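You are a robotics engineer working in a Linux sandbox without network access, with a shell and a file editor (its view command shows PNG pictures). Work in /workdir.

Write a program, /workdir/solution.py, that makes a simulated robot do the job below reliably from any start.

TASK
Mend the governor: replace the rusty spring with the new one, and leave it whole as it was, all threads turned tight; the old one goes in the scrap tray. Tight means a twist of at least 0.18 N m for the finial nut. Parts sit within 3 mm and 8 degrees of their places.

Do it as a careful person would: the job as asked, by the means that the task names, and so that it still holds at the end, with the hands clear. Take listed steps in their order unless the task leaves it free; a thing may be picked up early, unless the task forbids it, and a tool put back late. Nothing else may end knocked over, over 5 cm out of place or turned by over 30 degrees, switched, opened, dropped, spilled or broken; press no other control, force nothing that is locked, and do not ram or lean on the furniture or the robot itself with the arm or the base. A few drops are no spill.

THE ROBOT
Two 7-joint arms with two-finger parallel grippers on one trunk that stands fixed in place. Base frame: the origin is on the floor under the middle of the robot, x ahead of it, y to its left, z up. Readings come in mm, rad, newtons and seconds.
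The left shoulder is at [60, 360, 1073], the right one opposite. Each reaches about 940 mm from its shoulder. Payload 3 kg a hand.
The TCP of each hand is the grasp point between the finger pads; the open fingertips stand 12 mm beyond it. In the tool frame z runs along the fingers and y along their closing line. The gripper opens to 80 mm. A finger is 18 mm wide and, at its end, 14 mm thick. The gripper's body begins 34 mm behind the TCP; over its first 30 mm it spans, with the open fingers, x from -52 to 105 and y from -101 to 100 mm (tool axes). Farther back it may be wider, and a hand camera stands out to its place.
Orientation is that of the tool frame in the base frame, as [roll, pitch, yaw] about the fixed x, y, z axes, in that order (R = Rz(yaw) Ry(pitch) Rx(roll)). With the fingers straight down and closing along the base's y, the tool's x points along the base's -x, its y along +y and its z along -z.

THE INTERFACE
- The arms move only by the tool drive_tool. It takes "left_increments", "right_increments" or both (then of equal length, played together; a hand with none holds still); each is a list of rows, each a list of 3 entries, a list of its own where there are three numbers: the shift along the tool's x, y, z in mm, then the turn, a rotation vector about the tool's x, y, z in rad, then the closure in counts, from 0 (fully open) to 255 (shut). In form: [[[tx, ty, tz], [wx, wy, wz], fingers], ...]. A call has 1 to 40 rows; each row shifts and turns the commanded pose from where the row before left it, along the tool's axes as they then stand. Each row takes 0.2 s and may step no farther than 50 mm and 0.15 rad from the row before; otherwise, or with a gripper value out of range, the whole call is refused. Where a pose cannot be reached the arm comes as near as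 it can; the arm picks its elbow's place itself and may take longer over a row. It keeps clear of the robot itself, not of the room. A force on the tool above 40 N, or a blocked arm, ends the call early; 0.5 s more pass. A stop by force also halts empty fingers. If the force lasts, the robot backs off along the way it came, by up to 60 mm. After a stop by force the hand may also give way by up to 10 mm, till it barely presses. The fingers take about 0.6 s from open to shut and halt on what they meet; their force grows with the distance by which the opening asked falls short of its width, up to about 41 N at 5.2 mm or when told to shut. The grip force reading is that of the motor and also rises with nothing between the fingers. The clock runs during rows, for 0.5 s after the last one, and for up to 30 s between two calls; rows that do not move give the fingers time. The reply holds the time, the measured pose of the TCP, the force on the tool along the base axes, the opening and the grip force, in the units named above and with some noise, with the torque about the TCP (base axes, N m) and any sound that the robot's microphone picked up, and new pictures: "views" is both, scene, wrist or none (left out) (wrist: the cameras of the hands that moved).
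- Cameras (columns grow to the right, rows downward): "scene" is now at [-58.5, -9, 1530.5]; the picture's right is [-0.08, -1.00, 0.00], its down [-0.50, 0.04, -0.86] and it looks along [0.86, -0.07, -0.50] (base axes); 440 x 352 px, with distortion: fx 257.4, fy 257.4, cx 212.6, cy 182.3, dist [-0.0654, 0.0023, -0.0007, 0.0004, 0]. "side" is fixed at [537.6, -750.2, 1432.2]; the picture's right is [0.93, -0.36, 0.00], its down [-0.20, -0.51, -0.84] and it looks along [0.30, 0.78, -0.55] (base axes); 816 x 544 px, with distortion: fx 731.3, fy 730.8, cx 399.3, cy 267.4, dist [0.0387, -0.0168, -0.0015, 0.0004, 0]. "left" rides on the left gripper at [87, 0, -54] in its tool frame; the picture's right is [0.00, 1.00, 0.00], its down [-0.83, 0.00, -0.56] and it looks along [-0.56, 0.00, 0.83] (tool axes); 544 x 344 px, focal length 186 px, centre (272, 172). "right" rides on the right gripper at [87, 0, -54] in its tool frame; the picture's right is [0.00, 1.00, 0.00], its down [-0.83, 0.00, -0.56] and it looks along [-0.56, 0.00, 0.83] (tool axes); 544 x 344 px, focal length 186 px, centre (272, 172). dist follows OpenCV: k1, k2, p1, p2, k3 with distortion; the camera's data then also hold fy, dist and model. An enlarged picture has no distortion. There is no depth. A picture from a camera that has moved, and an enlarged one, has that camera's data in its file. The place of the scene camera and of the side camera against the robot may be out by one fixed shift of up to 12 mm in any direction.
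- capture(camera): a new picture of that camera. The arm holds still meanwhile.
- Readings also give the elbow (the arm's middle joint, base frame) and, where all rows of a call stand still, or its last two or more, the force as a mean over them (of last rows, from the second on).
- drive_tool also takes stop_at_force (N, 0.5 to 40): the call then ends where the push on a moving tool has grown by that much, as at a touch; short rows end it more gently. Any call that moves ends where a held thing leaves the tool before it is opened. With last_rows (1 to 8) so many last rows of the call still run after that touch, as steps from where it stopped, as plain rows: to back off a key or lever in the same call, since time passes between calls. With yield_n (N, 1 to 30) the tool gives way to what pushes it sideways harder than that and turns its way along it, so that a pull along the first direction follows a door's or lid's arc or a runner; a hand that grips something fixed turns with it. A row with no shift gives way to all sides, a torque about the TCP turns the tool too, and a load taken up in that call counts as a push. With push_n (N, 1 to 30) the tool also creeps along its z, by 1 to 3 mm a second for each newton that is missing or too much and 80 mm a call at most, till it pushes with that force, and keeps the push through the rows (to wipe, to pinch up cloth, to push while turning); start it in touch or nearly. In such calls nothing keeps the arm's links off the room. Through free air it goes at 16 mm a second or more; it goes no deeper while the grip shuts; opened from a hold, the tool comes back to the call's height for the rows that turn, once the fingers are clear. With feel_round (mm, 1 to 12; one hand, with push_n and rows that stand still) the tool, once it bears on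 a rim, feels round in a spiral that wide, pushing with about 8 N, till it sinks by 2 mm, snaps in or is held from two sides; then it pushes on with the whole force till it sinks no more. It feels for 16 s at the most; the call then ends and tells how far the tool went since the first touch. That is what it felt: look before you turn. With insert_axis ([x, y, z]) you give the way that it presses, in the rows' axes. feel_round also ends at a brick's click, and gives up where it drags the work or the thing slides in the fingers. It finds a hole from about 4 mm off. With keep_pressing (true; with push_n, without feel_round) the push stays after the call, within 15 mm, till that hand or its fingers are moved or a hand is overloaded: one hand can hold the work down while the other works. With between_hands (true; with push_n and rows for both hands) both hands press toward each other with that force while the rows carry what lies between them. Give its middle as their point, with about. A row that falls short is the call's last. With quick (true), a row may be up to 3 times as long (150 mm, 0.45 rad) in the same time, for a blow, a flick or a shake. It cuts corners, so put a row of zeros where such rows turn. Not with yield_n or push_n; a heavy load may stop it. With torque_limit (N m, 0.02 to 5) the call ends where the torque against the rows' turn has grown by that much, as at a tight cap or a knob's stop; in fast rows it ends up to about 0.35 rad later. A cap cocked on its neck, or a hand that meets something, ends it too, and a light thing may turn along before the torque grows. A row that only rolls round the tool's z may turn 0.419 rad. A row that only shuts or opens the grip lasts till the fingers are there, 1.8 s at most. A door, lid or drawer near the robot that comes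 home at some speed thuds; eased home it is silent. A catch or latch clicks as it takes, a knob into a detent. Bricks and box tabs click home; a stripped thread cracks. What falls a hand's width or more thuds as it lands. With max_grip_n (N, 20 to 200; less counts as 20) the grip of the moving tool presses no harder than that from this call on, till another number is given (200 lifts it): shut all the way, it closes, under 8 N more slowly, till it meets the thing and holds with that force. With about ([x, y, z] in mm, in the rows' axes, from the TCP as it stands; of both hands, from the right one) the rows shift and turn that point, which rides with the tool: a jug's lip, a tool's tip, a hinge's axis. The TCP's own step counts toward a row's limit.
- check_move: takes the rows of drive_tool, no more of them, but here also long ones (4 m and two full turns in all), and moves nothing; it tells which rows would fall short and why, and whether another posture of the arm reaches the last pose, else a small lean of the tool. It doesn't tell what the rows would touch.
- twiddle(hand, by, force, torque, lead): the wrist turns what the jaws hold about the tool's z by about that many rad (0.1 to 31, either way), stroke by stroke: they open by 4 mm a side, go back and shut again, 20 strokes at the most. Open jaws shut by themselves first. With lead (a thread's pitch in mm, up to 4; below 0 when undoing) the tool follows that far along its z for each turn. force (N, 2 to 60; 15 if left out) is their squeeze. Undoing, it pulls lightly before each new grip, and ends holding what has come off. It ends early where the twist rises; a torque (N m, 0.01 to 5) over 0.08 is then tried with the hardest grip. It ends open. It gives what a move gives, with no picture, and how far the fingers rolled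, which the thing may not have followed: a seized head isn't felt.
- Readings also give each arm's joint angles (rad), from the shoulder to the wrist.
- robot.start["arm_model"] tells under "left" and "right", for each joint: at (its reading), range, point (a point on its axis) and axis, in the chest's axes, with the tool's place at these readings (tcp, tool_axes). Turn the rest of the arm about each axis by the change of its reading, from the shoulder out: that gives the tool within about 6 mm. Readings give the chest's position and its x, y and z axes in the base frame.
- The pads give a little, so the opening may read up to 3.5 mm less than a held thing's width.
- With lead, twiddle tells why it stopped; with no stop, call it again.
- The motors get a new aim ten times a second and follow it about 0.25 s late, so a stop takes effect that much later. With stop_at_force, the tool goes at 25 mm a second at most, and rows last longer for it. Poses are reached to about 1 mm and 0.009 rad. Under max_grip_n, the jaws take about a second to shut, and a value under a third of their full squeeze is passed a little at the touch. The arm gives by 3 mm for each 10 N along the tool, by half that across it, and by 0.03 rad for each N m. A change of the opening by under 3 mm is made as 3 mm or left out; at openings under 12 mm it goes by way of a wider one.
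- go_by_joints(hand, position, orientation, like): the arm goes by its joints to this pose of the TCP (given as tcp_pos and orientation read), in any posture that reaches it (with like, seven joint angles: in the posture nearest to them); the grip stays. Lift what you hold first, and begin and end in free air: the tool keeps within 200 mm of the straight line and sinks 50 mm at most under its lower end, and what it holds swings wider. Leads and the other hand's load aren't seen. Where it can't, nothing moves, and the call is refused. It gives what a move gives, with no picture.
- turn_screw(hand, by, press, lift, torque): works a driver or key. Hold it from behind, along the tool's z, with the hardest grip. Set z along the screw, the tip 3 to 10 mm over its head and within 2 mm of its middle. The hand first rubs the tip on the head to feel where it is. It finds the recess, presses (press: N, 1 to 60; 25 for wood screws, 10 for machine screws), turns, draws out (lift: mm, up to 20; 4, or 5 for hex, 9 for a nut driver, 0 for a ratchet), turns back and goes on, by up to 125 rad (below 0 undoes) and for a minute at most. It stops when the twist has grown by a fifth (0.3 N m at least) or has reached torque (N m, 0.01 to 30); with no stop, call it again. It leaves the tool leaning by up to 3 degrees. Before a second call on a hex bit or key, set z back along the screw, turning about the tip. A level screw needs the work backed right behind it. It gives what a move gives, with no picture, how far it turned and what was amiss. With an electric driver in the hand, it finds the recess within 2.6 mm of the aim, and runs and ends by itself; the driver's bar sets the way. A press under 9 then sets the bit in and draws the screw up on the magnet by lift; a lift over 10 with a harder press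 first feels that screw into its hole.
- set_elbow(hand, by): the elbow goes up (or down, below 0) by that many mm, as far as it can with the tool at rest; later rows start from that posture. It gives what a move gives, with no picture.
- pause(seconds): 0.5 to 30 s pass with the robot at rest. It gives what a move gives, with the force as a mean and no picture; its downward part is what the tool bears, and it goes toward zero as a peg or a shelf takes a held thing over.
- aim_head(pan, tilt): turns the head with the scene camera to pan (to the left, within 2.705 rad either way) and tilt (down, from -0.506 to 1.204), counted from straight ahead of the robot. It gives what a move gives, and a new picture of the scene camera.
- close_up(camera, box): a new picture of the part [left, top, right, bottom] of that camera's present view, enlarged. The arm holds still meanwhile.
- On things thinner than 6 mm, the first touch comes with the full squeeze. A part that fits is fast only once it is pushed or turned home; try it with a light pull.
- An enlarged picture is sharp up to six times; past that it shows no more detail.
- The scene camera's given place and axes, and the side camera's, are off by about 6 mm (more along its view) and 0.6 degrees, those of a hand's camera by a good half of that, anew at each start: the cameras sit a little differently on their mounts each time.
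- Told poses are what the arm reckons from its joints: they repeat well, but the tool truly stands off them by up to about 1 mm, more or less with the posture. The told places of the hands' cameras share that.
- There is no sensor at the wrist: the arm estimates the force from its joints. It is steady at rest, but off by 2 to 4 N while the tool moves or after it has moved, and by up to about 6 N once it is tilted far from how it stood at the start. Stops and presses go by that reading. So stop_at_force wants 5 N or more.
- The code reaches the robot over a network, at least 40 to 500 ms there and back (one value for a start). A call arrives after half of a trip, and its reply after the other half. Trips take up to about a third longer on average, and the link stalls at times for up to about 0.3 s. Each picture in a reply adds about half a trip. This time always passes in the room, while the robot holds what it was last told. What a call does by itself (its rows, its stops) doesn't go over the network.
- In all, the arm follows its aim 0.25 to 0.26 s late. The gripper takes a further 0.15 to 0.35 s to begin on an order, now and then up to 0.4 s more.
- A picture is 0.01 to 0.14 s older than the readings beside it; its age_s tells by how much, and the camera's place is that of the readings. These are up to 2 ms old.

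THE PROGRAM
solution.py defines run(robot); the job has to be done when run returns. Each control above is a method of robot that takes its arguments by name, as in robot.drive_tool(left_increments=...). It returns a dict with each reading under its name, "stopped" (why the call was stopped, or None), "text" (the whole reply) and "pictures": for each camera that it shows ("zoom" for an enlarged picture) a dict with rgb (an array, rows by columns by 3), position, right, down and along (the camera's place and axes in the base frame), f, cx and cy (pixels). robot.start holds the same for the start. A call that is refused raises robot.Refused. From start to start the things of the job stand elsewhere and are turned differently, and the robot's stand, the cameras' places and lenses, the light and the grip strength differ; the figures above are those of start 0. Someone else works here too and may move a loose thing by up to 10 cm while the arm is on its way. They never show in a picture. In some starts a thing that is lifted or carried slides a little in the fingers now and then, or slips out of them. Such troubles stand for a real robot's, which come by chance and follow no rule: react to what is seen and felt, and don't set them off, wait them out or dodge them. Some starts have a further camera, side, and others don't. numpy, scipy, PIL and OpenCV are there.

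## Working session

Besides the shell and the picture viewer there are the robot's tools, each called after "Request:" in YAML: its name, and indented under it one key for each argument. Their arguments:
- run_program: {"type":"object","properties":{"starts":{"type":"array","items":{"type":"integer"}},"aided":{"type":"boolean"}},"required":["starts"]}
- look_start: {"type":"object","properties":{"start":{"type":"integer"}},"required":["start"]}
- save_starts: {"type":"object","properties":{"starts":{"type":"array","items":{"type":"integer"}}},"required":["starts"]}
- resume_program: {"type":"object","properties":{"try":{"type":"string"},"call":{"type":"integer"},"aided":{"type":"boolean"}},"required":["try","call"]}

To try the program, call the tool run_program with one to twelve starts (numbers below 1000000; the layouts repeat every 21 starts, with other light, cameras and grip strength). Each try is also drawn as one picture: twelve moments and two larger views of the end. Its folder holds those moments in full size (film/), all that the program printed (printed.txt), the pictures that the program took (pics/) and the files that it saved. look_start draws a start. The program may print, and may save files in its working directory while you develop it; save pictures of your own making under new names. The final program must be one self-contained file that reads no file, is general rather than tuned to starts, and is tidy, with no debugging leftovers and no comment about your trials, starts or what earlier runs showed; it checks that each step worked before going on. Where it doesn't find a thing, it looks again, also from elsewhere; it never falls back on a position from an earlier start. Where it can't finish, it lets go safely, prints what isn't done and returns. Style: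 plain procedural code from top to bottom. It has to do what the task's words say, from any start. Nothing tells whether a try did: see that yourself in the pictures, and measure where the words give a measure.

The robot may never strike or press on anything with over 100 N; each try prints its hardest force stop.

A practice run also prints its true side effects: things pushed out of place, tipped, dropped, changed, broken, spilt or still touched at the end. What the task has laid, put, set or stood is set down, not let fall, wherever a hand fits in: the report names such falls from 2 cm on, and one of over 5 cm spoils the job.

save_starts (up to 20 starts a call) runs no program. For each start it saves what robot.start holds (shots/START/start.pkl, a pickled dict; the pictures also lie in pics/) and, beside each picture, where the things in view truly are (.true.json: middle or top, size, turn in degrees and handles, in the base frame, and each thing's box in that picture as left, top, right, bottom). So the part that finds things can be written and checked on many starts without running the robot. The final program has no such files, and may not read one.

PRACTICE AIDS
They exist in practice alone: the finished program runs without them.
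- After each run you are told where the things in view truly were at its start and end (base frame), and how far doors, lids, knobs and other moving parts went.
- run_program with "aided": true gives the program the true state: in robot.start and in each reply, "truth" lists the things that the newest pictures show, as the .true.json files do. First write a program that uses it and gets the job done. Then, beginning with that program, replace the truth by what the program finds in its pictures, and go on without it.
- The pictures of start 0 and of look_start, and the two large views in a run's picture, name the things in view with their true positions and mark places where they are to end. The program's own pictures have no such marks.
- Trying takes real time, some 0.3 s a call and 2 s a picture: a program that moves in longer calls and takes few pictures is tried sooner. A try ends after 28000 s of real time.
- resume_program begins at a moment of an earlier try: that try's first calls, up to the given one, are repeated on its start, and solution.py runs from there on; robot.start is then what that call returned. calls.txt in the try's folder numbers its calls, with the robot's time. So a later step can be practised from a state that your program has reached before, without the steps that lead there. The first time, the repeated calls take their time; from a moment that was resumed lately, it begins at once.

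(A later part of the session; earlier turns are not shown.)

View /workdir/v/a.png

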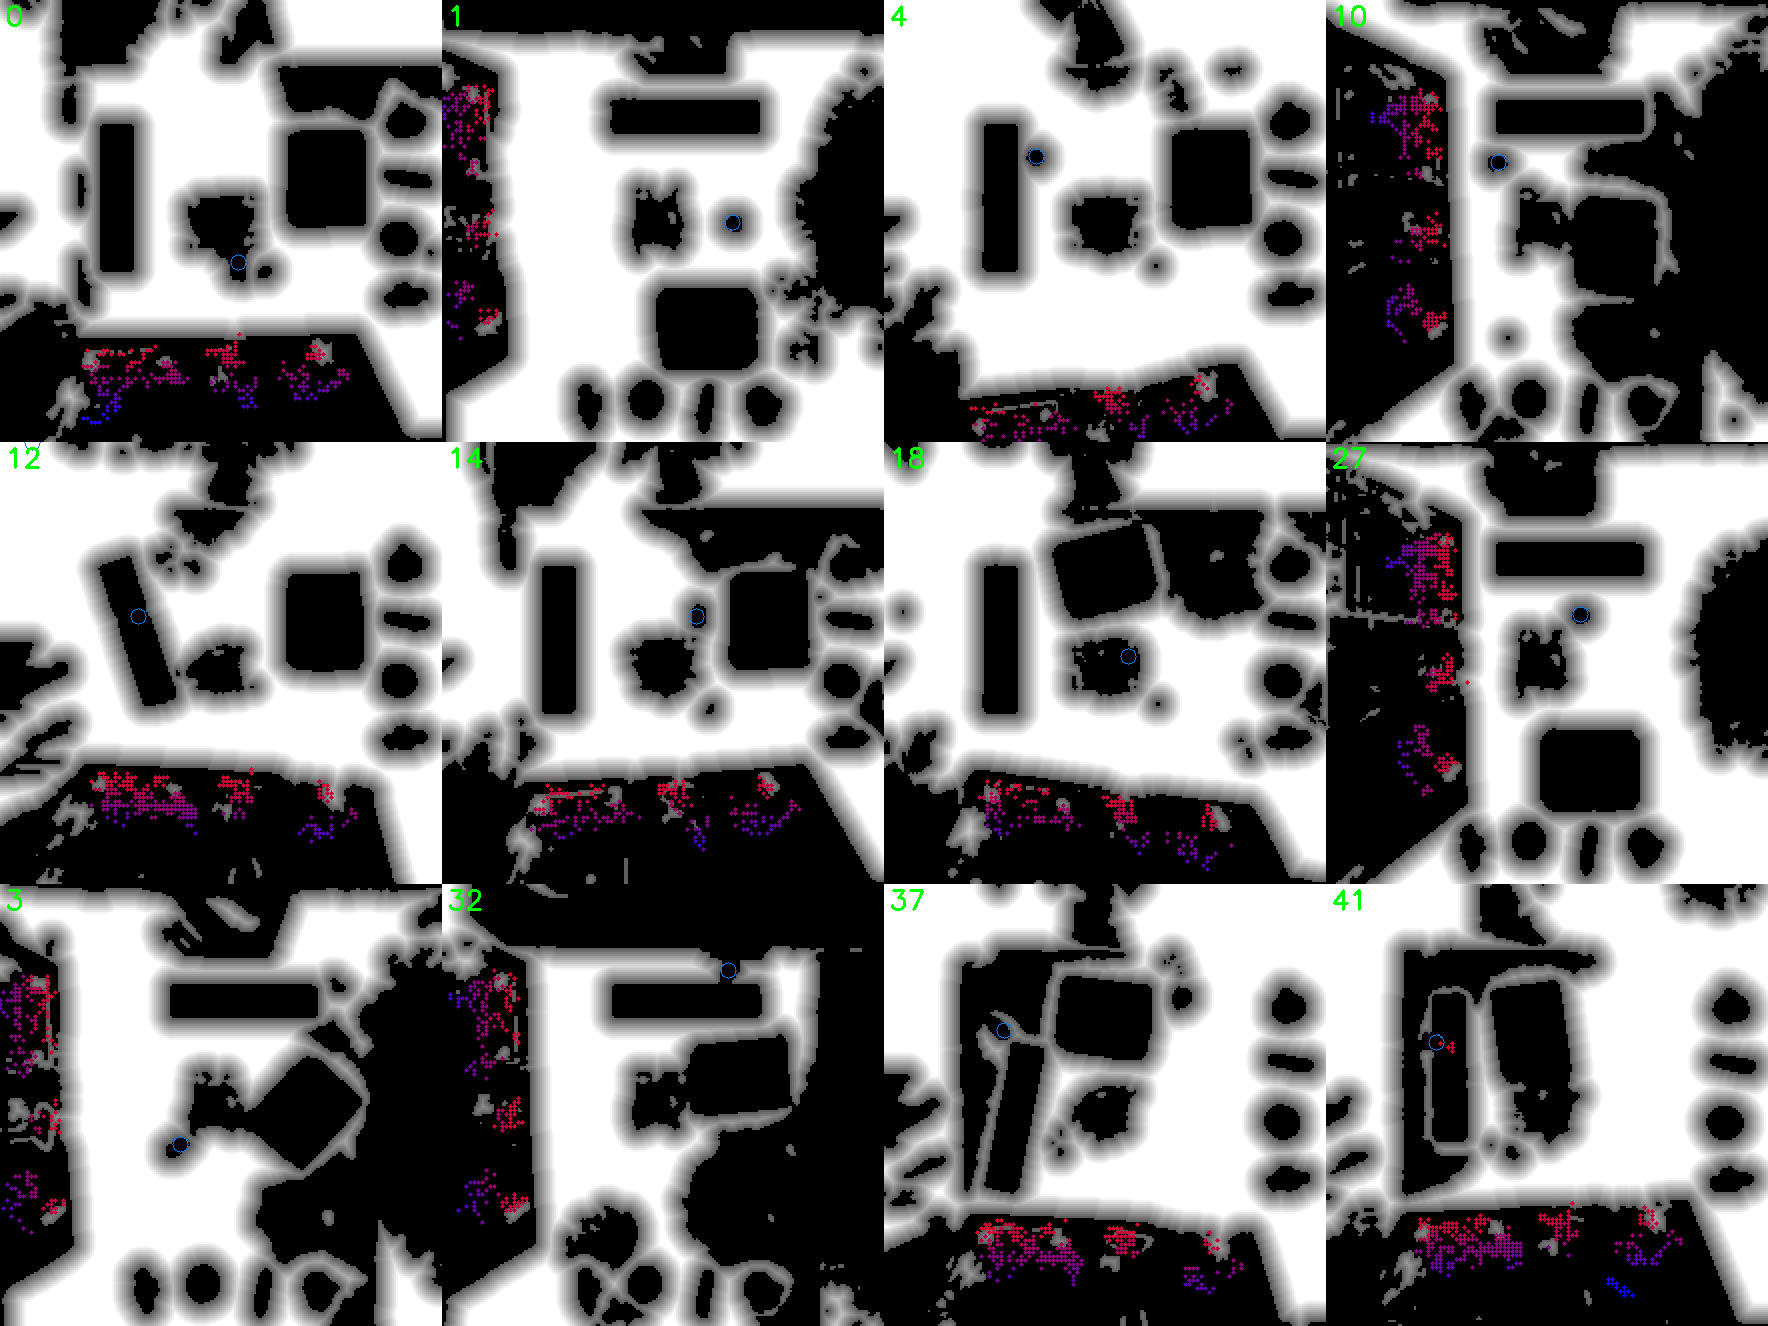

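```bash
cd /workdir; wc -l dev/src/*.py dev/*.py; cat dev/src/10_head.py dev/src/20_geom.py dev/src/30_arm.py dev/src/35_model.py
```

```text
   27 dev/src/10_head.py
   49 dev/src/20_geom.py
  121 dev/src/30_arm.py
   67 dev/src/35_model.py
   63 dev/src/40_vision.py
   86 dev/src/42_fit.py
   72 dev/src/44_map.py
  132 dev/src/50_motion.py
   25 dev/col.py
   18 dev/grid.py
   39 dev/ik0.py
  161 dev/lib0.py
   10 dev/list.py
   12 dev/mont.py
   32 dev/off.py
   40 dev/s1.py
   16 dev/t1.py
    8 dev/t10.py
    4 dev/t11.py
   13 dev/t2.py
    9 dev/t3.py
   13 dev/t4.py
   14 dev/t5.py
   21 dev/t6.py
   18 dev/t7.py
   13 dev/t8.py
    7 dev/t9.py
   44 dev/t_coarse.py
   29 dev/t_dim.py
   27 dev/t_gov.py
   24 dev/t_map.py
   24 dev/t_plan.py
   22 dev/t_s0.py
   12 dev/tile.py
   17 dev/vis.py
 1289 total
"""Mends the governor: the rusty spring comes out, the new one goes in, the nut is turned tight.

Lengths are in mm, forces in N. A pose is a 4x4 matrix in the base frame. A part's own frame
has its origin in the middle of its foot and z along its bore.
"""
from itertools import product
from types import SimpleNamespace

import cv2
import numpy as np
from scipy import ndimage
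from scipy.spatial import cKDTree
from scipy.spatial.transform import Rotation

UP = np.array([0.0, 0.0, 1.0])

# The parts: colour, the height of the foot over the bench when assembled, the length, and the
# radius and height at which the fingers take them.
PARTS = {
    "rusty spring": SimpleNamespace(colour="copper", seat=72, length=28, radius=11.0, hold=25),
    "new spring": SimpleNamespace(colour="blue", seat=72, length=28, radius=11.0, hold=25),
    "sleeve": SimpleNamespace(colour="copper", seat=100, length=20, radius=13.0, hold=20),
    "head": SimpleNamespace(colour="brass", seat=120, length=52, radius=12.0, hold=53),
    "nut": SimpleNamespace(colour="brass", seat=172, length=26, radius=13.5, hold=14),
}
SPINDLE_TIP = 182       # over the bench
HUES = {"brass": (30, 52), "copper": (12, 31), "warm": (14, 52), "red": (-14, 12), "blue": (200, 232)}


# ---------------------------------------------------------------- geometry

def pose_at(place=(0, 0, 0), turn=(0, 0, 0)):
    pose = np.eye(4)
    pose[:3, :3] = Rotation.from_rotvec(turn).as_matrix()
    pose[:3, 3] = place
    return pose


def carried(pose, points):
    """The points of a thing that stands at this pose."""
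    return points @ pose[:3, :3].T + pose[:3, 3]


def shifted(pose, shift):
    moved = pose.copy()
    moved[:3, 3] += shift
    return moved


def hand_pose(place, heading, tilt):
    """The tool with its camera toward the heading and its fingers leaning that way (degrees)."""
    turned = pose_at(place, UP * np.radians(heading))
    return turned @ pose_at(turn=(0, -np.radians(tilt), 0)) @ pose_at(turn=(np.pi, 0, 0))


def leaning(axis):
    """The shortest turn that takes the vertical to this axis."""
    normal = np.cross(UP, axis)
    return normal / (np.linalg.norm(normal) + 1e-12) * np.arctan2(np.linalg.norm(normal), axis[2])


def bearing(vectors):
    return np.arctan2(vectors[..., 1], vectors[..., 0])


def wrapped(angle, period=2 * np.pi):
    return (angle + period / 2) % period - period / 2


def ring(radius, height, count=24):
    angles = np.arange(count) * 2 * np.pi / count
    return np.column_stack([radius * np.cos(angles), radius * np.sin(angles), np.full(count, height)])


def lattice(*axes):
    return np.stack(np.meshgrid(*axes, indexing="ij"), axis=-1).astype(float)


# ---------------------------------------------------------------- the arm, and what it could hit

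# The hand without its fingers, as boxes in the tool frame: lowest corner, highest corner.
HAND_BOXES = np.array([
    [[-21, -102, -45], [21, 102, -35]],
    [[-24, -102, -65], [24, 102, -45]],
    [[-28, -102, -90], [28, 102, -65]],
    [[-32, -102, -160], [32, 102, -90]],
    [[-52, -18, -84], [0, 18, -48]],
    [[29, -8, -100], [58, 8, -78]],
    [[58, -8, -90], [83, 8, -70]],
    [[77, -13, -72], [90, 13, -59]],
    [[85, -13, -85], [101, 13, -53]],
    [[98, -13, -77], [111, 13, -64]],
], float)
CORNERS = np.array(list(product((0, 1), repeat=3)))


def finger_boxes(opening):
    half = opening / 2
    boxes = np.array([[[-9, half, -8], [9, half + 14, 12]], [[-11, half, -34], [11, half + 24, -8]]])
    return np.concatenate([boxes, np.sort(boxes * [1, -1, 1], axis=1)])


def box_corners(boxes):
    return boxes[:, CORNERS, [0, 1, 2]]


def arm_model(start, hand):
    """The joints' axes and the tool at the start readings, in the base frame."""
    model = start["arm_model"][hand]
    chest = pose_at(start["chest position"])
    chest[:3, :3] = np.transpose(start["chest axes"])
    tool = pose_at(model["tcp"])
    tool[:3, :3] = np.transpose(model["tool_axes"])
    axes = np.array(model["axis"]) @ chest[:3, :3].T
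    return SimpleNamespace(at=np.array(model["at"]), limits=np.array(model["range"]), tool=chest @ tool,
                           points=carried(chest, np.array(model["point"])),
                           axes=axes / np.linalg.norm(axes, axis=1, keepdims=True))


def arm_chain(arm, joints):
    """Tool poses, joint places and joint axes for rows of joint angles."""
    moved = np.tile(np.eye(4), (len(joints), 1, 1))
    points, axes = [], []
    for point, axis, angle in zip(arm.points, arm.axes, (joints - arm.at).T):
        points.append(moved[:, :3, :3] @ point + moved[:, :3, 3])
        axes.append(moved[:, :3, :3] @ axis)
        step = np.tile(np.eye(4), (len(joints), 1, 1))
        step[:, :3, :3] = Rotation.from_rotvec(np.outer(angle, axis)).as_matrix()
        step[:, :3, 3] = point - step[:, :3, :3] @ point
        moved = moved @ step
    return moved @ arm.tool, np.stack(points, 1), np.stack(axes, 1)


def postures(arm, poses, joints, rounds=30):
    """Joint angles for tool poses, found from the given ones, and how much room they leave (rad)."""
    middle, half = arm.limits.mean(1), np.ptp(arm.limits, axis=1) / 2
    for turn in range(rounds):
        tools, points, axes = arm_chain(arm, joints)
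        twist = Rotation.from_matrix(poses[:, :3, :3] @ tools[:, :3, :3].transpose(0, 2, 1)).as_rotvec()
        error = np.hstack([(poses[:, :3, 3] - tools[:, :3, 3]) / 300, twist])
        rates = np.dstack([np.cross(axes, tools[:, None, :3, 3] - points) / 300, axes])
        inverse = rates @ np.linalg.inv(rates.transpose(0, 2, 1) @ rates + 1e-3 * np.eye(6))
        ease = -0.3 * ((joints - middle) / half) ** 9 - 0.1 * joints * [0, 0, 1, 0, 0, 0, 0]
        ease *= turn < 0.7 * rounds
        step = ease + np.einsum("nij,nj->ni", inverse, error - np.einsum("nij,ni->nj", rates, ease))
        step *= np.minimum(1, 0.4 / (np.abs(step).max(1, keepdims=True) + 1e-9))
        joints = np.clip(joints + step, *arm.limits.T)
    room = (half - np.abs(joints - middle)) - [0, 0, 0, 0.45, 0, 0, 0]
    return joints, np.where(np.linalg.norm(error, axis=1) < 0.005, room.min(1), -1.0)


def natural_postures(arm, poses):
    """The same with the elbow up: the start posture, swung toward each pose and rolled to it."""
    swing = bearing(poses[:, :3, 3] - arm.points[0]) - bearing(arm.tool[:3, 3] - arm.points[0])
    roll = np.array([spin_of(pose) for pose in poses]) - spin_of(arm.tool) - swing
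    joints = np.tile(arm.at, (len(poses), 1))
    joints[:, 0] += swing * np.sign(arm.axes[0, 2])
    middle = arm.limits[6].mean()
    joints[:, 6] = middle + wrapped(joints[:, 6] + roll * np.sign(arm.axes[6, 2]) - middle)
    return postures(arm, poses, joints)


def spin_of(pose):
    """The heading that the tool's x would have with the fingers brought straight down."""
    x_axis = Rotation.from_rotvec(-leaning(-pose[:3, 2])).apply(pose[:3, 0])
    return bearing(x_axis)


def box_gap(boxes, balls):
    outside = np.maximum(boxes[:, None, 0] - balls[:, :3], balls[:, :3] - boxes[:, None, 1])
    return (np.linalg.norm(np.maximum(outside, 0), axis=2) - balls[:, 3]).min(initial=99.0)


def rod_gap(start, end, radius, balls):
    along = np.clip((balls[:, :3] - start) @ (end - start) / ((end - start) @ (end - start)), 0, 1)
    distance = np.linalg.norm(balls[:, :3] - start - np.outer(along, end - start), axis=1)
    return (distance - balls[:, 3]).min(initial=199.0) - radius


def clearance(job, pose, joints, opening, solids):
    """How far fingers, hand and forearm stay beyond their safety margins; below 0 is too near."""
    def near(balls):
        local = np.column_stack([carried(np.linalg.inv(pose), balls[:, :3]), balls[:, 3]])
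        return local[(np.abs(local[:, :3] - [30, 0, -55]) < [125, 145, 110]).all(1)]

    def over_bench(boxes):
        return carried(pose, box_corners(boxes))[..., 2].min() - job.bench

    fingers, things = finger_boxes(opening), near(solids)
    _, (points,), (axes,) = arm_chain(job.arm, joints[None])
    wrist, flange = points[5], carried(pose, np.array([[0, 0, -150.0], [0, 0, -240.0]]))
    rods = [(flange[0], flange[1], 47), (points[6], wrist, 50), (wrist, points[3], 62),
            (wrist - 80 * axes[5], wrist + 80 * axes[5], 50)]
    return min(box_gap(fingers, things) - 1.5, 10 * (over_bench(fingers) - 1),
               box_gap(HAND_BOXES, np.vstack([things, near(job.clutter)])) - 3, over_bench(HAND_BOXES) - 6,
               *(rod_gap(*rod, solids) - 3 for rod in rods),
               *(min(rod[0][2], rod[1][2]) - rod[2] - job.bench - 20 for rod in rods))


# ---------------------------------------------------------------- the things on the bench

BALL_CENTRES = ring(28.0, 20.0, 3)      # of the head; its x axis points at a ball
BALL_RADIUS = 9.1
TRAY = np.array([50.0, 65.0, 25.0])     # half width, half length, height


def drum(radius, bottom, top):
    return np.vstack([ring(radius, bottom, 48), ring(radius, top, 48)])


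def globe(centre, radius):
    return centre + np.vstack([ring(radius * np.cos(a), radius * np.sin(a)) for a in np.linspace(-1.45, 1.45, 13)])


def shape_of(name):
    """The convex pieces that have the thing's colour, and its other pieces."""
    if name == "tray":
        corners = lattice([-1, 1], [-1, 1], [0]).reshape(-1, 1, 3)
        rims = [corners * (TRAY - inset) + ring(7, height) for inset, height in ((10, 0), (7, TRAY[2]))]
        return [np.reshape(rims, (-1, 3))], []
    if name == "head":
        return [globe(centre, BALL_RADIUS) for centre in BALL_CENTRES], [drum(13, 0, 6), drum(7, 6, 40), drum(12, 40, 52)]
    if name == "nut":
        return [drum(13.3, 0, 11), np.vstack([ring(3, 16), ring(5.1, 20), ring(0.8, 26)])], [drum(8, 11, 13)]
    return [drum(PARTS[name].radius, 0, PARTS[name].length)], []


def balls_at(points, radius):
    points = np.reshape(points, (-1, 3))
    return np.column_stack([points, np.full(len(points), radius)])


def part_solid(name, pose):
    part = PARTS[name]
    heights = np.arange(4, 14 if name == "nut" else part.length, 6.0)
    rim = np.vstack([ring(part.radius - 4, height, 8) for height in heights])
    balls = [balls_at(carried(pose, rim), 4.0), balls_at(carried(pose, UP * (part.length - 5)), 5.0)]
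    if name == "head":
        balls.append(balls_at(carried(pose, BALL_CENTRES), BALL_RADIUS))
    return np.vstack(balls)


def stand_solid(stand):
    """Base plate, bolts, pedestal, gear, pulley and spindle; the stand's x points at the pulley."""
    pulley = np.vstack([ring(13, reach, 10)[:, [2, 0, 1]] + 53 * UP for reach in (48, 55)])
    pedestal = np.vstack([ring(radius, height, 14) for radius, height in ((17, 9), (14, 26), (13, 36), (13, 46), (12, 67))])
    shapes = [(lattice(np.linspace(-44, 44, 15), np.linspace(-34, 34, 12), [4]), 4), (pedestal, 5),
              (lattice([-39, 39], [-29, 29], [9]), 6), (lattice([20, 32], [0], [40, 53]), 10), (pulley, 6),
              (lattice([0], [0], np.arange(72, SPINDLE_TIP - 3, 3)), 4)]
    return np.vstack([balls_at(carried(stand, points), radius) for points, radius in shapes])


def tray_solid(pose):
    grid = lattice(np.linspace(-1, 1, 15) * (TRAY[0] - 3), np.linspace(-1, 1, 19) * (TRAY[1] - 3), [TRAY[2] - 3])
    return balls_at(carried(pose, np.vstack([grid[[0, -1]].reshape(-1, 3), grid[:, [0, -1]].reshape(-1, 3)])), 3.0)


def solids(job, without=None):
    """All that is known to stand on the bench, as rows of x, y, z and radius."""
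    balls = [job.tall, stand_solid(job.stand)]
    balls += [part_solid(name, pose) for name, pose in job.places.items() if name != without]
    if job.tray is not None:
        balls.append(tray_solid(job.tray))
    return np.vstack(balls)
```

```bash
cd /workdir; cat dev/src/40_vision.py dev/src/42_fit.py dev/src/44_map.py
```

```text
# ---------------------------------------------------------------- pictures

def colour_cast(rgb):
    """Bench, floor and walls are grey, so the commonest colour is the camera's own cast."""
    colours = rgb.reshape(-1, 3) + 1.0
    return np.median(colours / colours.mean(1, keepdims=True), axis=0)


def view_of(picture, cast=None, mount=np.eye(4)):
    """A picture with its camera's pose, which mount corrects, and its colours made neutral."""
    pose = pose_at(picture["position"])
    axes = np.column_stack([picture["right"], picture["down"], picture["along"]])
    pose[:3, :3] = Rotation.from_matrix(axes).as_matrix()
    cast = colour_cast(picture["rgb"]) if cast is None else cast
    rgb = cv2.GaussianBlur((picture["rgb"] / cast / 255).astype(np.float32), (0, 0), 0.6)
    return SimpleNamespace(pose=pose @ mount, f=picture["f"], centre=np.array([picture["cx"], picture["cy"]]),
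                           dist=picture.get("dist", (0, 0)), rgb=rgb, covers=[])


def pixels(view, points):
    local = (points - view.pose[:3, 3]) @ view.pose[:3, :3]
    flat = local[..., :2] / np.maximum(local[..., 2:], 1.0)
    square = np.minimum((flat ** 2).sum(-1, keepdims=True), 2.0)
    return flat * (1 + view.dist[0] * square + view.dist[1] * square ** 2) * view.f + view.centre


def sampled(image, places, outside=0.0):
    flat = places.reshape(-1, 2)
    values = ndimage.map_coordinates(image, [flat[:, 1], flat[:, 0]], order=1, cval=outside)
    return values.reshape(places.shape[:-1])


def tint(view, colour):
    """How much each pixel is of this colour, from 0 to 1."""
    hsv = cv2.cvtColor(view.rgb + 0.02, cv2.COLOR_RGB2HSV)
    low, high = HUES[colour]
    off = np.abs(wrapped(hsv[..., 0] - (low + high) / 2, 360)) - (high - low) / 2
    return np.clip(1 - off / 6, 0, 1) * np.clip((hsv[..., 1] - 0.15) / 0.35, 0, 1)


def spot_governor(views):
    """The foot of the likeliest brass and copper column on a dark pedestal, and how likely it is."""
    step = 7
    grid = lattice(np.arange(250, 1000, step), np.arange(-550, 550, step), np.arange(650, 1060, step))
    feet = grid[:, :, :-30]

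    def layer(volume, bottom, top):
        slices = [volume[:, :, k:k + feet.shape[2]] for k in range(bottom // step, top // step + 1)]
        return np.maximum(np.mean(slices, axis=0), 0)

    def blurred(image, sigma):
        return cv2.GaussianBlur(image, (0, 0), sigma)

    total = 0
    for view in views:
        warm, grey, places = tint(view, "warm"), view.rgb.mean(2) + 0.01, pixels(view, grid)
        column = sampled(blurred(warm, 1) - blurred(warm, 10), places)
        dark = sampled(np.clip(1 - blurred(grey, 1) / blurred(grey, 15), -0.3, 0.5) * (1 - warm), places)
        score = np.cbrt(layer(dark, 0, 42) * layer(column, 70, 119) * layer(column, 175, 189))
        total = total + ndimage.uniform_filter(ndimage.maximum_filter(score, 3), 3)
    return feet[np.unravel_index(total.argmax(), total.shape)], total.max()


# ---------------------------------------------------------------- laying models over pictures

def sight(view, colour, pieces, covers, place):
    """A model to be found in a view: its convex pieces, those that may hide them, and place(state) its pose."""
    layers = np.dstack([tint(view, colour), view.rgb]).astype(np.float32)
    return SimpleNamespace(view=view, layers=layers, pieces=pieces, covers=covers, place=place)


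def outline(seen, pose):
    """Points of the model that lie on its free outline in the picture, and the outward normals there."""
    shapes = [carried(pose, piece) for piece in seen.pieces + seen.covers] + seen.view.covers
    hulls = []
    for shape in shapes:
        flat = pixels(seen.view, shape)
        order = cv2.convexHull(flat.astype(np.float32), returnPoints=False).ravel()
        sides = flat[np.roll(order, -1)] - flat[order]
        lengths = np.linalg.norm(sides, axis=1) + 1e-9
        hulls.append((order, flat[order], sides[:, ::-1] * [1, -1] / lengths[:, None], lengths))
    points, normals = [], []
    for piece, (order, _, outward, lengths) in zip(seen.pieces, hulls):
        run = np.concatenate([[0], np.cumsum(lengths)])
        stops = np.linspace(0, run[-1], int(np.clip(run[-1] / 3, 24, 120)), endpoint=False)
        along = np.column_stack([np.interp(stops, run, column) for column in piece[np.append(order, order[0])].T])
        places = pixels(seen.view, carried(pose, along))
        free = ((places > 3) & (places < np.array(seen.layers.shape[1::-1]) - 4)).all(1)
        for other, corners, sides, _ in hulls:
            if other is not order:
                free &= (places @ sides.T - (corners * sides).sum(1)).max(1) > 1.5
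        points.append(along[free])
        normals.append(outward[np.searchsorted(run, stops, "right") - 1][free])
    return np.vstack(points), np.vstack(normals)


def edges(seen, places, normals, reach):
    """For each place the offset of the best edge along its normal (pixels), and how clear that edge is."""
    step = max(0.6, reach / 12)
    count = int(reach / step) + 4
    offsets = np.arange(-count, count + 1) * step
    lines = (places[:, None] + offsets[:, None] * normals[:, None]).astype(np.float32)
    profiles = cv2.remap(seen.layers, lines[..., 0], lines[..., 1], cv2.INTER_LINEAR, borderMode=cv2.BORDER_REPLICATE)
    drop = ndimage.correlate1d(profiles, [0.2, 0.4, 0.4, 0, -0.4, -0.4, -0.2], axis=1)[:, 3:-3]
    contrast = np.linalg.norm(drop[..., 1:], axis=2) / (profiles[:, 3:-3, 1:].mean(2).mean(1, keepdims=True) + 0.2)
    strength = np.maximum(drop[..., 0] + 0.5 * np.tanh(contrast), 0)
    best = (strength * np.exp(-0.4 * (offsets[3:-3] / reach) ** 2))[:, 1:-1].argmax(1) + 1
    before, peak, after = (strength[np.arange(len(best)), best + k] for k in (-1, 0, 1))
    fraction = np.clip(0.5 * (after - before) / np.maximum(2 * peak - before - after, 1e-6), -1, 1)
    return offsets[3:-3][best] + fraction * step, peak


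def fit(sights, state, spread, reaches):
    """Moves the state till the outlines lie on edges, seeking them within each reach (mm) in turn.

    spread says how far each entry may be expected to move. Returns the state and the share of
    the outlines that was found.
    """
    first, spread = np.array(state, float), np.array(spread, float)
    state, found = first.copy(), 0.0
    for reach in reaches:
        errors, rates, weights, slack = [], [], [], []
        for seen in sights:
            pose = seen.place(state)
            points, normals = outline(seen, pose)
            if len(points) < 5:
                continue
            places = pixels(seen.view, carried(pose, points))
            scale = seen.view.f / max((carried(pose, points.mean(0)) - seen.view.pose[:3, 3]) @ seen.view.pose[:3, 2], 20)
            offsets, strength = edges(seen, places, normals, max(reach * scale, 2.0))
            nudged = [pixels(seen.view, carried(seen.place(state + nudge), points)) for nudge in np.diag(spread / 100)]
            rates.append(((np.array(nudged) - places) * normals).sum(2).T * 100 / scale)
            errors.append(offsets / scale)
            weights.append(np.clip(strength / 0.5, 0, 1) ** 2)
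            slack.append(np.full(len(points), 0.25 + 0.5 / scale))
        if not errors:
            return state, 0.0
        errors, rates, weights, slack = (np.concatenate(rows) for rows in (errors, rates, weights, slack))
        step = np.zeros(len(state))
        for width in (1.0, 0.5, 0.25, 0.15):
            trust = weights / (1 + ((errors - rates @ step) / np.maximum(width * reach, slack / 2)) ** 2) ** 2
            trust = trust / (4 * slack) ** 2
            step = np.linalg.solve(rates.T * trust @ rates + np.eye(len(state)),
                                   rates.T * trust @ errors - (state - first) / spread)
        state += step * spread
        found = np.mean((np.abs(errors - rates @ step) < slack) * weights)
    return state, found


# ---------------------------------------------------------------- the bench around the governor

def rays(view, places):
    directions = np.column_stack([(places - view.centre) / view.f, np.ones(len(places))]) @ view.pose[:3, :3].T
    return directions / np.linalg.norm(directions, axis=1, keepdims=True)


def marked_points(first, second):
    """The places of marks that can be followed from one picture to a second, taken close by."""
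    one, two = (np.uint8(np.clip(110 * view.rgb.mean(2) / view.rgb.mean(), 0, 255)) for view in (first, second))
    marks = cv2.goodFeaturesToTrack(one, 900, 0.01, 3)
    there = cv2.calcOpticalFlowPyrLK(one, two, marks, None, winSize=(9, 9), maxLevel=3)[0]
    back = cv2.calcOpticalFlowPyrLK(two, one, there, None, winSize=(9, 9), maxLevel=3)[0]
    steady = np.linalg.norm(back - marks, axis=2)[:, 0] < 0.4
    u, v = rays(first, marks[steady, 0]), rays(second, there[steady, 0])
    base, normal = second.pose[:3, 3] - first.pose[:3, 3], np.cross(u, v)
    square = (normal ** 2).sum(1) + 1e-12
    depth = (np.cross(base, v) * normal).sum(1) / square
    good = (square > 0.04 ** 2) & (depth > 0) & (np.abs(normal @ base) / np.sqrt(square) < 0.004 * depth)
    return first.pose[:3, 3] + u[good] * depth[good, None]


def tall_things(pairs, stand):
    """Balls that cover what rises from the bench around the governor, such as the leaflet."""
    points = np.vstack([marked_points(*pair) for pair in pairs])
    distance, height = np.linalg.norm((points - stand[:3, 3])[:, :2], axis=1), points[:, 2] - stand[2, 3]
    points = points[(distance > 90) & (distance < 520) & (height > 40) & (height < 300)]
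    points = points[cKDTree(points).query_ball_point(points, 35, return_length=True) >= 5]
    return balls_at(np.unique(np.round(points / 6), axis=0) * 6, 13.0)


def seen_from_above(views, images, cells):
    """The images' values at these cells, one layer for each view; nan where a view doesn't show the cell."""
    layers = []
    for view, image in zip(views, images):
        image = image.astype(np.float32)
        for cover in view.covers:
            cv2.fillConvexPoly(image, cv2.convexHull(np.int32(pixels(view, cover))), float("nan"))
        layers.append(sampled(image, pixels(view, cells), np.nan))
    return np.array(layers)


def share_of(layers):
    return np.nansum(layers, axis=0) / np.maximum(np.isfinite(layers).sum(0), 1.5)


def bench_cells(job, height=0.0):
    steps = np.arange(-330, 331, 3)
    return job.stand[:3, 3] + lattice(steps, steps, [height])[:, :, 0]


def map_bench(job, views):
    """Notes how much bare bench there is around each cell, and where low things lie."""
    cells = bench_cells(job)
    near = np.linalg.norm(cells - job.stand[:3, 3], axis=2) < 170
    greys = seen_from_above(views, [view.rgb.mean(2) for view in views], cells)
    colours = seen_from_above(views, [np.ptp(view.rgb, axis=2) / (view.rgb.max(2) + 0.05) for view in views], cells)
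    shades = greys / np.array([np.nanmedian(grey[near]) for grey in greys])[:, None, None]
    plain = np.where(np.isfinite(greys), (colours < 0.14) & (shades > 0.6) & (shades < 1.3), np.nan)
    job.bare = 3 * ndimage.distance_transform_edt(ndimage.median_filter(share_of(plain) > 0.45, 3))
    job.clutter = balls_at(cells[::2, ::2][job.bare[::2, ::2] == 0] + 15 * UP, 5.0)


def likely_places(job, name, views):
    """Where on the bench these views show the thing's colour, the likeliest place first."""
    colour, height, size = ("red", 12, 20) if name == "tray" else (PARTS[name].colour, 18, 16 if name == "head" else 6)
    cells = bench_cells(job, height)
    score = ndimage.gaussian_filter(share_of(seen_from_above(views, [tint(view, colour) for view in views], cells)), size / 3)
    peaks = (score == ndimage.maximum_filter(score, 13)) & (score > 0.08)
    return cells[peaks][np.argsort(-score[peaks])], -np.sort(-score[peaks])
```

```bash
cd /workdir; cat dev/src/50_motion.py; echo ------; cat dev/s1.py; echo -----; cat dev/off.py dev/vis.py
```

```text
# ---------------------------------------------------------------- moving

def call(job, control, **arguments):
    reply = getattr(job.robot, control)(**arguments)
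    if "t" in reply:
        job.readings = reply
    return reply


def reading(job, name):
    return np.array(job.readings[f"{job.hand}_{name}"], float)


def tool_pose(job):
    return pose_at(reading(job, "tcp_pos"), Rotation.from_euler("xyz", reading(job, "orientation")).as_rotvec())


def way(start, goal, stride, spin=0.0):
    """Poses in even steps from start to goal; the hand rolls the way round that is nearest to spin."""
    first, last = leaning(-start[:3, 2]), leaning(-goal[:3, 2])
    spin += wrapped(spin_of(goal) - spin_of(start) - spin)
    shift = goal[:3, 3] - start[:3, 3]
    count = int(max(np.linalg.norm(shift) / stride, (abs(spin) + np.linalg.norm(last - first)) / 0.13)) + 1
    return [pose_at(start[:3, 3] + part * shift, first + part * (last - first))
            @ hand_pose((0, 0, 0), np.degrees(spin_of(start) + part * spin), 0)
            for part in np.linspace(0, 1, count + 1)]


def rows_along(job, poses):
    steps = [np.linalg.inv(before) @ after for before, after in zip(poses, poses[1:])]
    return [[step[:3, 3].tolist(), Rotation.from_matrix(step[:3, :3]).as_rotvec().tolist(), job.closure]
            for step in steps]


def drive(job, rows, **options):
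    """Plays the rows and returns why they were stopped, or None."""
    for first in range(0, len(rows), 40):
        reply = call(job, "drive_tool", **{f"{job.hand}_increments": rows[first:first + 40]}, **options)
        if reply["stopped"]:
            return reply["stopped"]
    return None


def move_straight(job, goal, stride=20, **options):
    return drive(job, rows_along(job, way(tool_pose(job), goal, stride)), **options)


def set_opening(job, opening):
    job.closure = int(round(255 * (1 - opening / 80)))
    drive(job, [[[0, 0, 0], [0, 0, 0], job.closure]])


def within_reach(job, poses):
    """Asks the robot whether the arm would follow these poses, which begin at its present one."""
    keep = np.unique(np.linspace(0, len(poses) - 1, 40).round().astype(int))
    reply = job.robot.check_move(**{f"{job.hand}_increments": rows_along(job, [poses[i] for i in keep])})
    return not reply.get(f"{job.hand} hand would fall short")


def way_is_free(job, poses, things):
    """Follows the poses with the arm's model and tries hand, arm and load against the things."""
    joints, opening = reading(job, "joint angles")[None], float(reading(job, "grip_width"))
    allowed = min(clearance(job, poses[0], joints[0], opening, things) - 1.0, 0.0)
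    for pose in poses[1:]:
        joints, room = postures(job.arm, pose[None], joints, 6)
        if room[0] < -0.3 or clearance(job, pose, joints[0], opening, things) < allowed:
            return False
        if job.held:
            load = part_solid(job.held, pose @ job.in_hand)
            gaps = np.linalg.norm(load[:, None, :3] - things[:, :3], axis=2) - load[:, 3:] - things[:, 3]
            if gaps.min() < 3:
                return False
    return True


def plan_route(job, goal):
    """Legs that go up, across and down to the goal, no higher than needed; None if there are none."""
    start, things, shoulder = tool_pose(job), solids(job), job.arm.points[0]
    joints, _ = natural_postures(job.arm, goal[None])
    spin = (joints[0, 6] - reading(job, "joint angles")[6]) * np.sign(job.arm.axes[6, 2])
    spin += wrapped(bearing(goal[:3, 3] - shoulder) - bearing(start[:3, 3] - shoulder))
    lowest = max(start[2, 3], goal[2, 3])
    for level, draw in product(np.arange(lowest, max(lowest, job.bench + 330) + 1, 30), (0, 0.15)):
        raised = [shifted(pose, UP * (level - pose[2, 3])) for pose in (start, goal)]
        drawn = [shifted(pose, draw * (shoulder - pose[:3, 3]) * [1, 1, 0]) for pose in raised]
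        stops = [start, raised[0], *drawn, raised[1], goal]
        stride = 20 if job.held or level < job.bench + 280 else 35
        legs = [way(stops[i], stops[i + 1], stride, spin if i == 2 else 0.0) for i in range(5)
                if not np.allclose(stops[i], stops[i + 1], atol=1e-3)]
        poses = [start] + [pose for leg in legs for pose in leg[1:]]
        if not legs or (way_is_free(job, poses, things) and within_reach(job, poses)):
            return legs
    return None


def travel(job, goal):
    """Goes to the goal through free air and tells whether the hand got there."""
    legs = plan_route(job, goal)
    if legs is None:
        return False
    for leg in legs:
        if drive(job, rows_along(job, leg)):
            return False
    return np.linalg.norm(tool_pose(job)[:3, 3] - goal[:3, 3]) < 5


def ranked(job, poses, opening, things, lift=0.0, wishes=0.0):
    """The indices of the poses that the hand can take and rise from, the roomiest first."""
    poses = np.array(poses)
    joints, room = natural_postures(job.arm, poses)
    raised = np.array([shifted(pose, UP * lift) for pose in poses])
    room = np.minimum(room, postures(job.arm, raised, joints, 15)[1])
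    gaps = np.array([clearance(job, pose, angles, opening, things) if spare > 0.03 else -1.0
                     for pose, angles, spare in zip(poses, joints, room)])
    roll = np.abs(joints[:, 6] - reading(job, "joint angles")[6])
    merit = np.sqrt(np.clip(gaps, 0, 15) / 15) + np.minimum(room, 0.5) * 1.5 - 0.05 * roll + wishes
    return [i for i in np.argsort(-merit) if gaps[i] > 0]


def take_arm(job, hand):
    job.hand, job.arm = hand, job.arms[hand]
    job.closure = int(round(255 * (1 - min(reading(job, "grip_width"), 80) / 80)))


def rest_arm(job):
    """Brings the hand up and back to a place before its own shoulder."""
    here = tool_pose(job)
    move_straight(job, shifted(here, UP * max(job.bench + 260 - here[2, 3], 0)))
    side = np.sign(job.arm.points[0, 1])
    travel(job, hand_pose(job.arm.points[0] + [330, 20 * side, 190], 180, 0))
------

import pickle
np.set_printoptions(precision=2,suppress=True,linewidth=200)
def zoom_pic(job, full, point, span):
    view=view_of(full); d=np.linalg.norm(point-view.pose[:3,3]); c=pixels(view,point)
    half=max(span/2/ (view.pose[:3,2]@(point-view.pose[:3,3]))*view.f, 344/12)*np.array([544/344,1])
    c=np.clip(c,half,[544,344]-half)
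    return job.robot.close_up(camera=job.hand,box=[int(v) for v in (*(c-half),*(c+half))])['pictures']['zoom']
def run(robot):
    start=robot.start; out={'start':{k:v for k,v in start.items()},'shots':[]}
    foot,score=spot_governor([view_of(start['pictures'][c]) for c in('scene','left','right')])
    job=SimpleNamespace(robot=robot,readings=start,arms={h:arm_model(start,h) for h in('left','right')},bench=foot[2],stand=pose_at(foot),
        tall=balls_at(foot+UP*160,70),clutter=np.zeros((0,4)),places={},tray=None,held=None)
    hands=sorted(job.arms,key=lambda h:abs(np.linalg.norm((foot-job.arms[h].points[0])[:2])-690))
    take_arm(job,hands[1]); rest_arm(job)
    take_arm(job,hands[0])
    out['hand']=job.hand
    toward=(job.arm.points[0]-foot)*[1,1,0]; toward/=np.linalg.norm(toward)
    base=np.degrees(bearing(toward))-45*np.sign(job.arm.axes[6,2])
    for k,(z,hs) in enumerate(((335,(-135,-45,45,135)),(290,(135,45,-45,-135)))):
        for h in hs:
            goal=hand_pose(foot+70*toward+UP*z,base+h,0); ok=travel(job,goal)
            q,room=natural_postures(job.arm,goal[None])
            if not ok: print('missed',z,h)
            r=call(job,'capture',camera=job.hand); full=r['pictures'][job.hand]
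            rec=dict(kind='survey',full=full,tool=tool_pose(job),width=reading(job,'grip_width'),truth=r.get('truth'))
            if k: rec['zoom']=zoom_pic(job,full,foot+UP*150,110)
            else: rec['pads']=zoom_pic(job,full,goal[:3,3],80)
            out['shots'].append(rec)
    for tilt,z in ((0,186+55),(48,215)):
        poses=[hand_pose(foot+UP*z,h,tilt) for h in range(0,360,10)]
        job.tall=balls_at(foot+UP*110,60)
        for i in ranked(job,poses,80,solids(job))[:3]:
            if tilt==0: poses[i][2,3]=max(poses[i][2,3],985)
            else: poses[i][2,3]=max(poses[i][2,3],975)
            if travel(job,poses[i]): break
        q,room=natural_postures(job.arm,poses[i][None])
        r=call(job,'capture',camera=job.hand); full=r['pictures'][job.hand]
        out['shots'].append(dict(kind='near',full=full,tool=tool_pose(job),width=reading(job,'grip_width'),truth=r.get('truth'),zoom=zoom_pic(job,full,foot+UP*150,100)))
    pickle.dump(out,open('survey.pkl','wb'))
-----
import sys,pickle,time,glob; sys.path.insert(0,'dev')
for f in sorted(glob.glob('dev/src/[1-8]*.py')): exec(compile(open(f).read(),f,'exec'))
from col import truth
np.set_printoptions(precision=2,suppress=True,linewidth=200)
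def alltruth(s):
    th={}
    import json
    for k in (s%21,s%21+21):
        for f in glob.glob(f'shots/{k}/pics/*.true.json'):
            for t in json.load(open(f))['things']:
                if 'centre' in t or t['name'] not in th: th[t['name']]=t
    return th
def truejob(s,hand):
    d=pickle.load(open(f'shots/{s}/start.pkl','rb')); T=alltruth(s)
    job=SimpleNamespace(arm=arm_model(d,hand),bench=740.0,hand=hand)
    n=T['finial nut']; yaw=np.radians(n['yaw'])
    job.stand=pose_at([*n['centre'][:2],740],UP*yaw)
    t=T['scrap tray']; job.tray=pose_at([*(t.get('centre') or t['top'])[:2],740],UP*np.radians(t['yaw']))
    L=T.get('leaflet'); job.tall=np.zeros((0,4))
    if L:
        P=pose_at([*L['centre'][:2],740],UP*np.radians(L['yaw']))
        g=lattice(np.arange(-210,211,20),np.linspace(0,1,15),[0]).reshape(-1,3); g=np.column_stack([g[:,0],-96+135*g[:,1],265*g[:,1]])
        job.tall=balls_at(carried(P,g),10)
    job.clutter=np.zeros((0,4))
    B=T.get('peg board')
    if B: job.clutter=balls_at(carried(pose_at([*B['centre'][:2],740],UP*np.radians(B['yaw'])),lattice(np.arange(-21,22,7),np.arange(-105,106,7),[16])),5)
    sp=T['spring']; c=np.array(sp['centre'])
    if sp['tilt']<45: P=pose_at(c-14*UP)
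    else:
        a=np.radians(sp['yaw']+90); ax=np.array([np.cos(a),np.sin(a),0]); P=pose_at(c-14*ax,leaning(ax))
    job.places={'new spring':P}
    return job,d,T
exec(open('dev/off.py').read())
def draw(seen,state,col=(0,255,0),im=None):
    if im is None: im=np.ascontiguousarray((np.clip(seen.view.rgb,0,1)*255).astype(np.uint8)[:,:,::-1])
    pose=seen.place(state); pts,n=outline(seen,pose)
    for p in pixels(seen.view,carried(pose,pts)): cv2.circle(im,(int(round(p[0]*16)),int(round(p[1]*16))),12,col,-1,cv2.LINE_AA,4)
    return im
def mosaic(ims,nc,out='v/a.png',sc=1):
    ims=[cv2.resize(i,None,fx=sc,fy=sc,interpolation=cv2.INTER_AREA) for i in ims]
    H=max(i.shape[0] for i in ims); W=max(i.shape[1] for i in ims)
    ims=[cv2.copyMakeBorder(i,0,H-i.shape[0],0,W-i.shape[1],0) for i in ims]
    while len(ims)%nc: ims.append(np.zeros_like(ims[0]))
    cv2.imwrite(out,np.vstack([np.hstack(ims[i:i+nc]) for i in range(0,len(ims),nc)]))
def surveys():
    for f in sorted(glob.glob('runs/0[12][90]_start*/survey.pkl')):
        s=int(f.split('start')[1].split('/')[0]); yield s,pickle.load(open(f,'rb')),alltruth(s)
def wview(rec,key,cast,mount=np.eye(4)):
    v=view_of(rec[key],cast,mount); v.covers=[carried(rec['tool'],c) for c in box_corners(finger_boxes(float(rec['width'])))]; return v
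```

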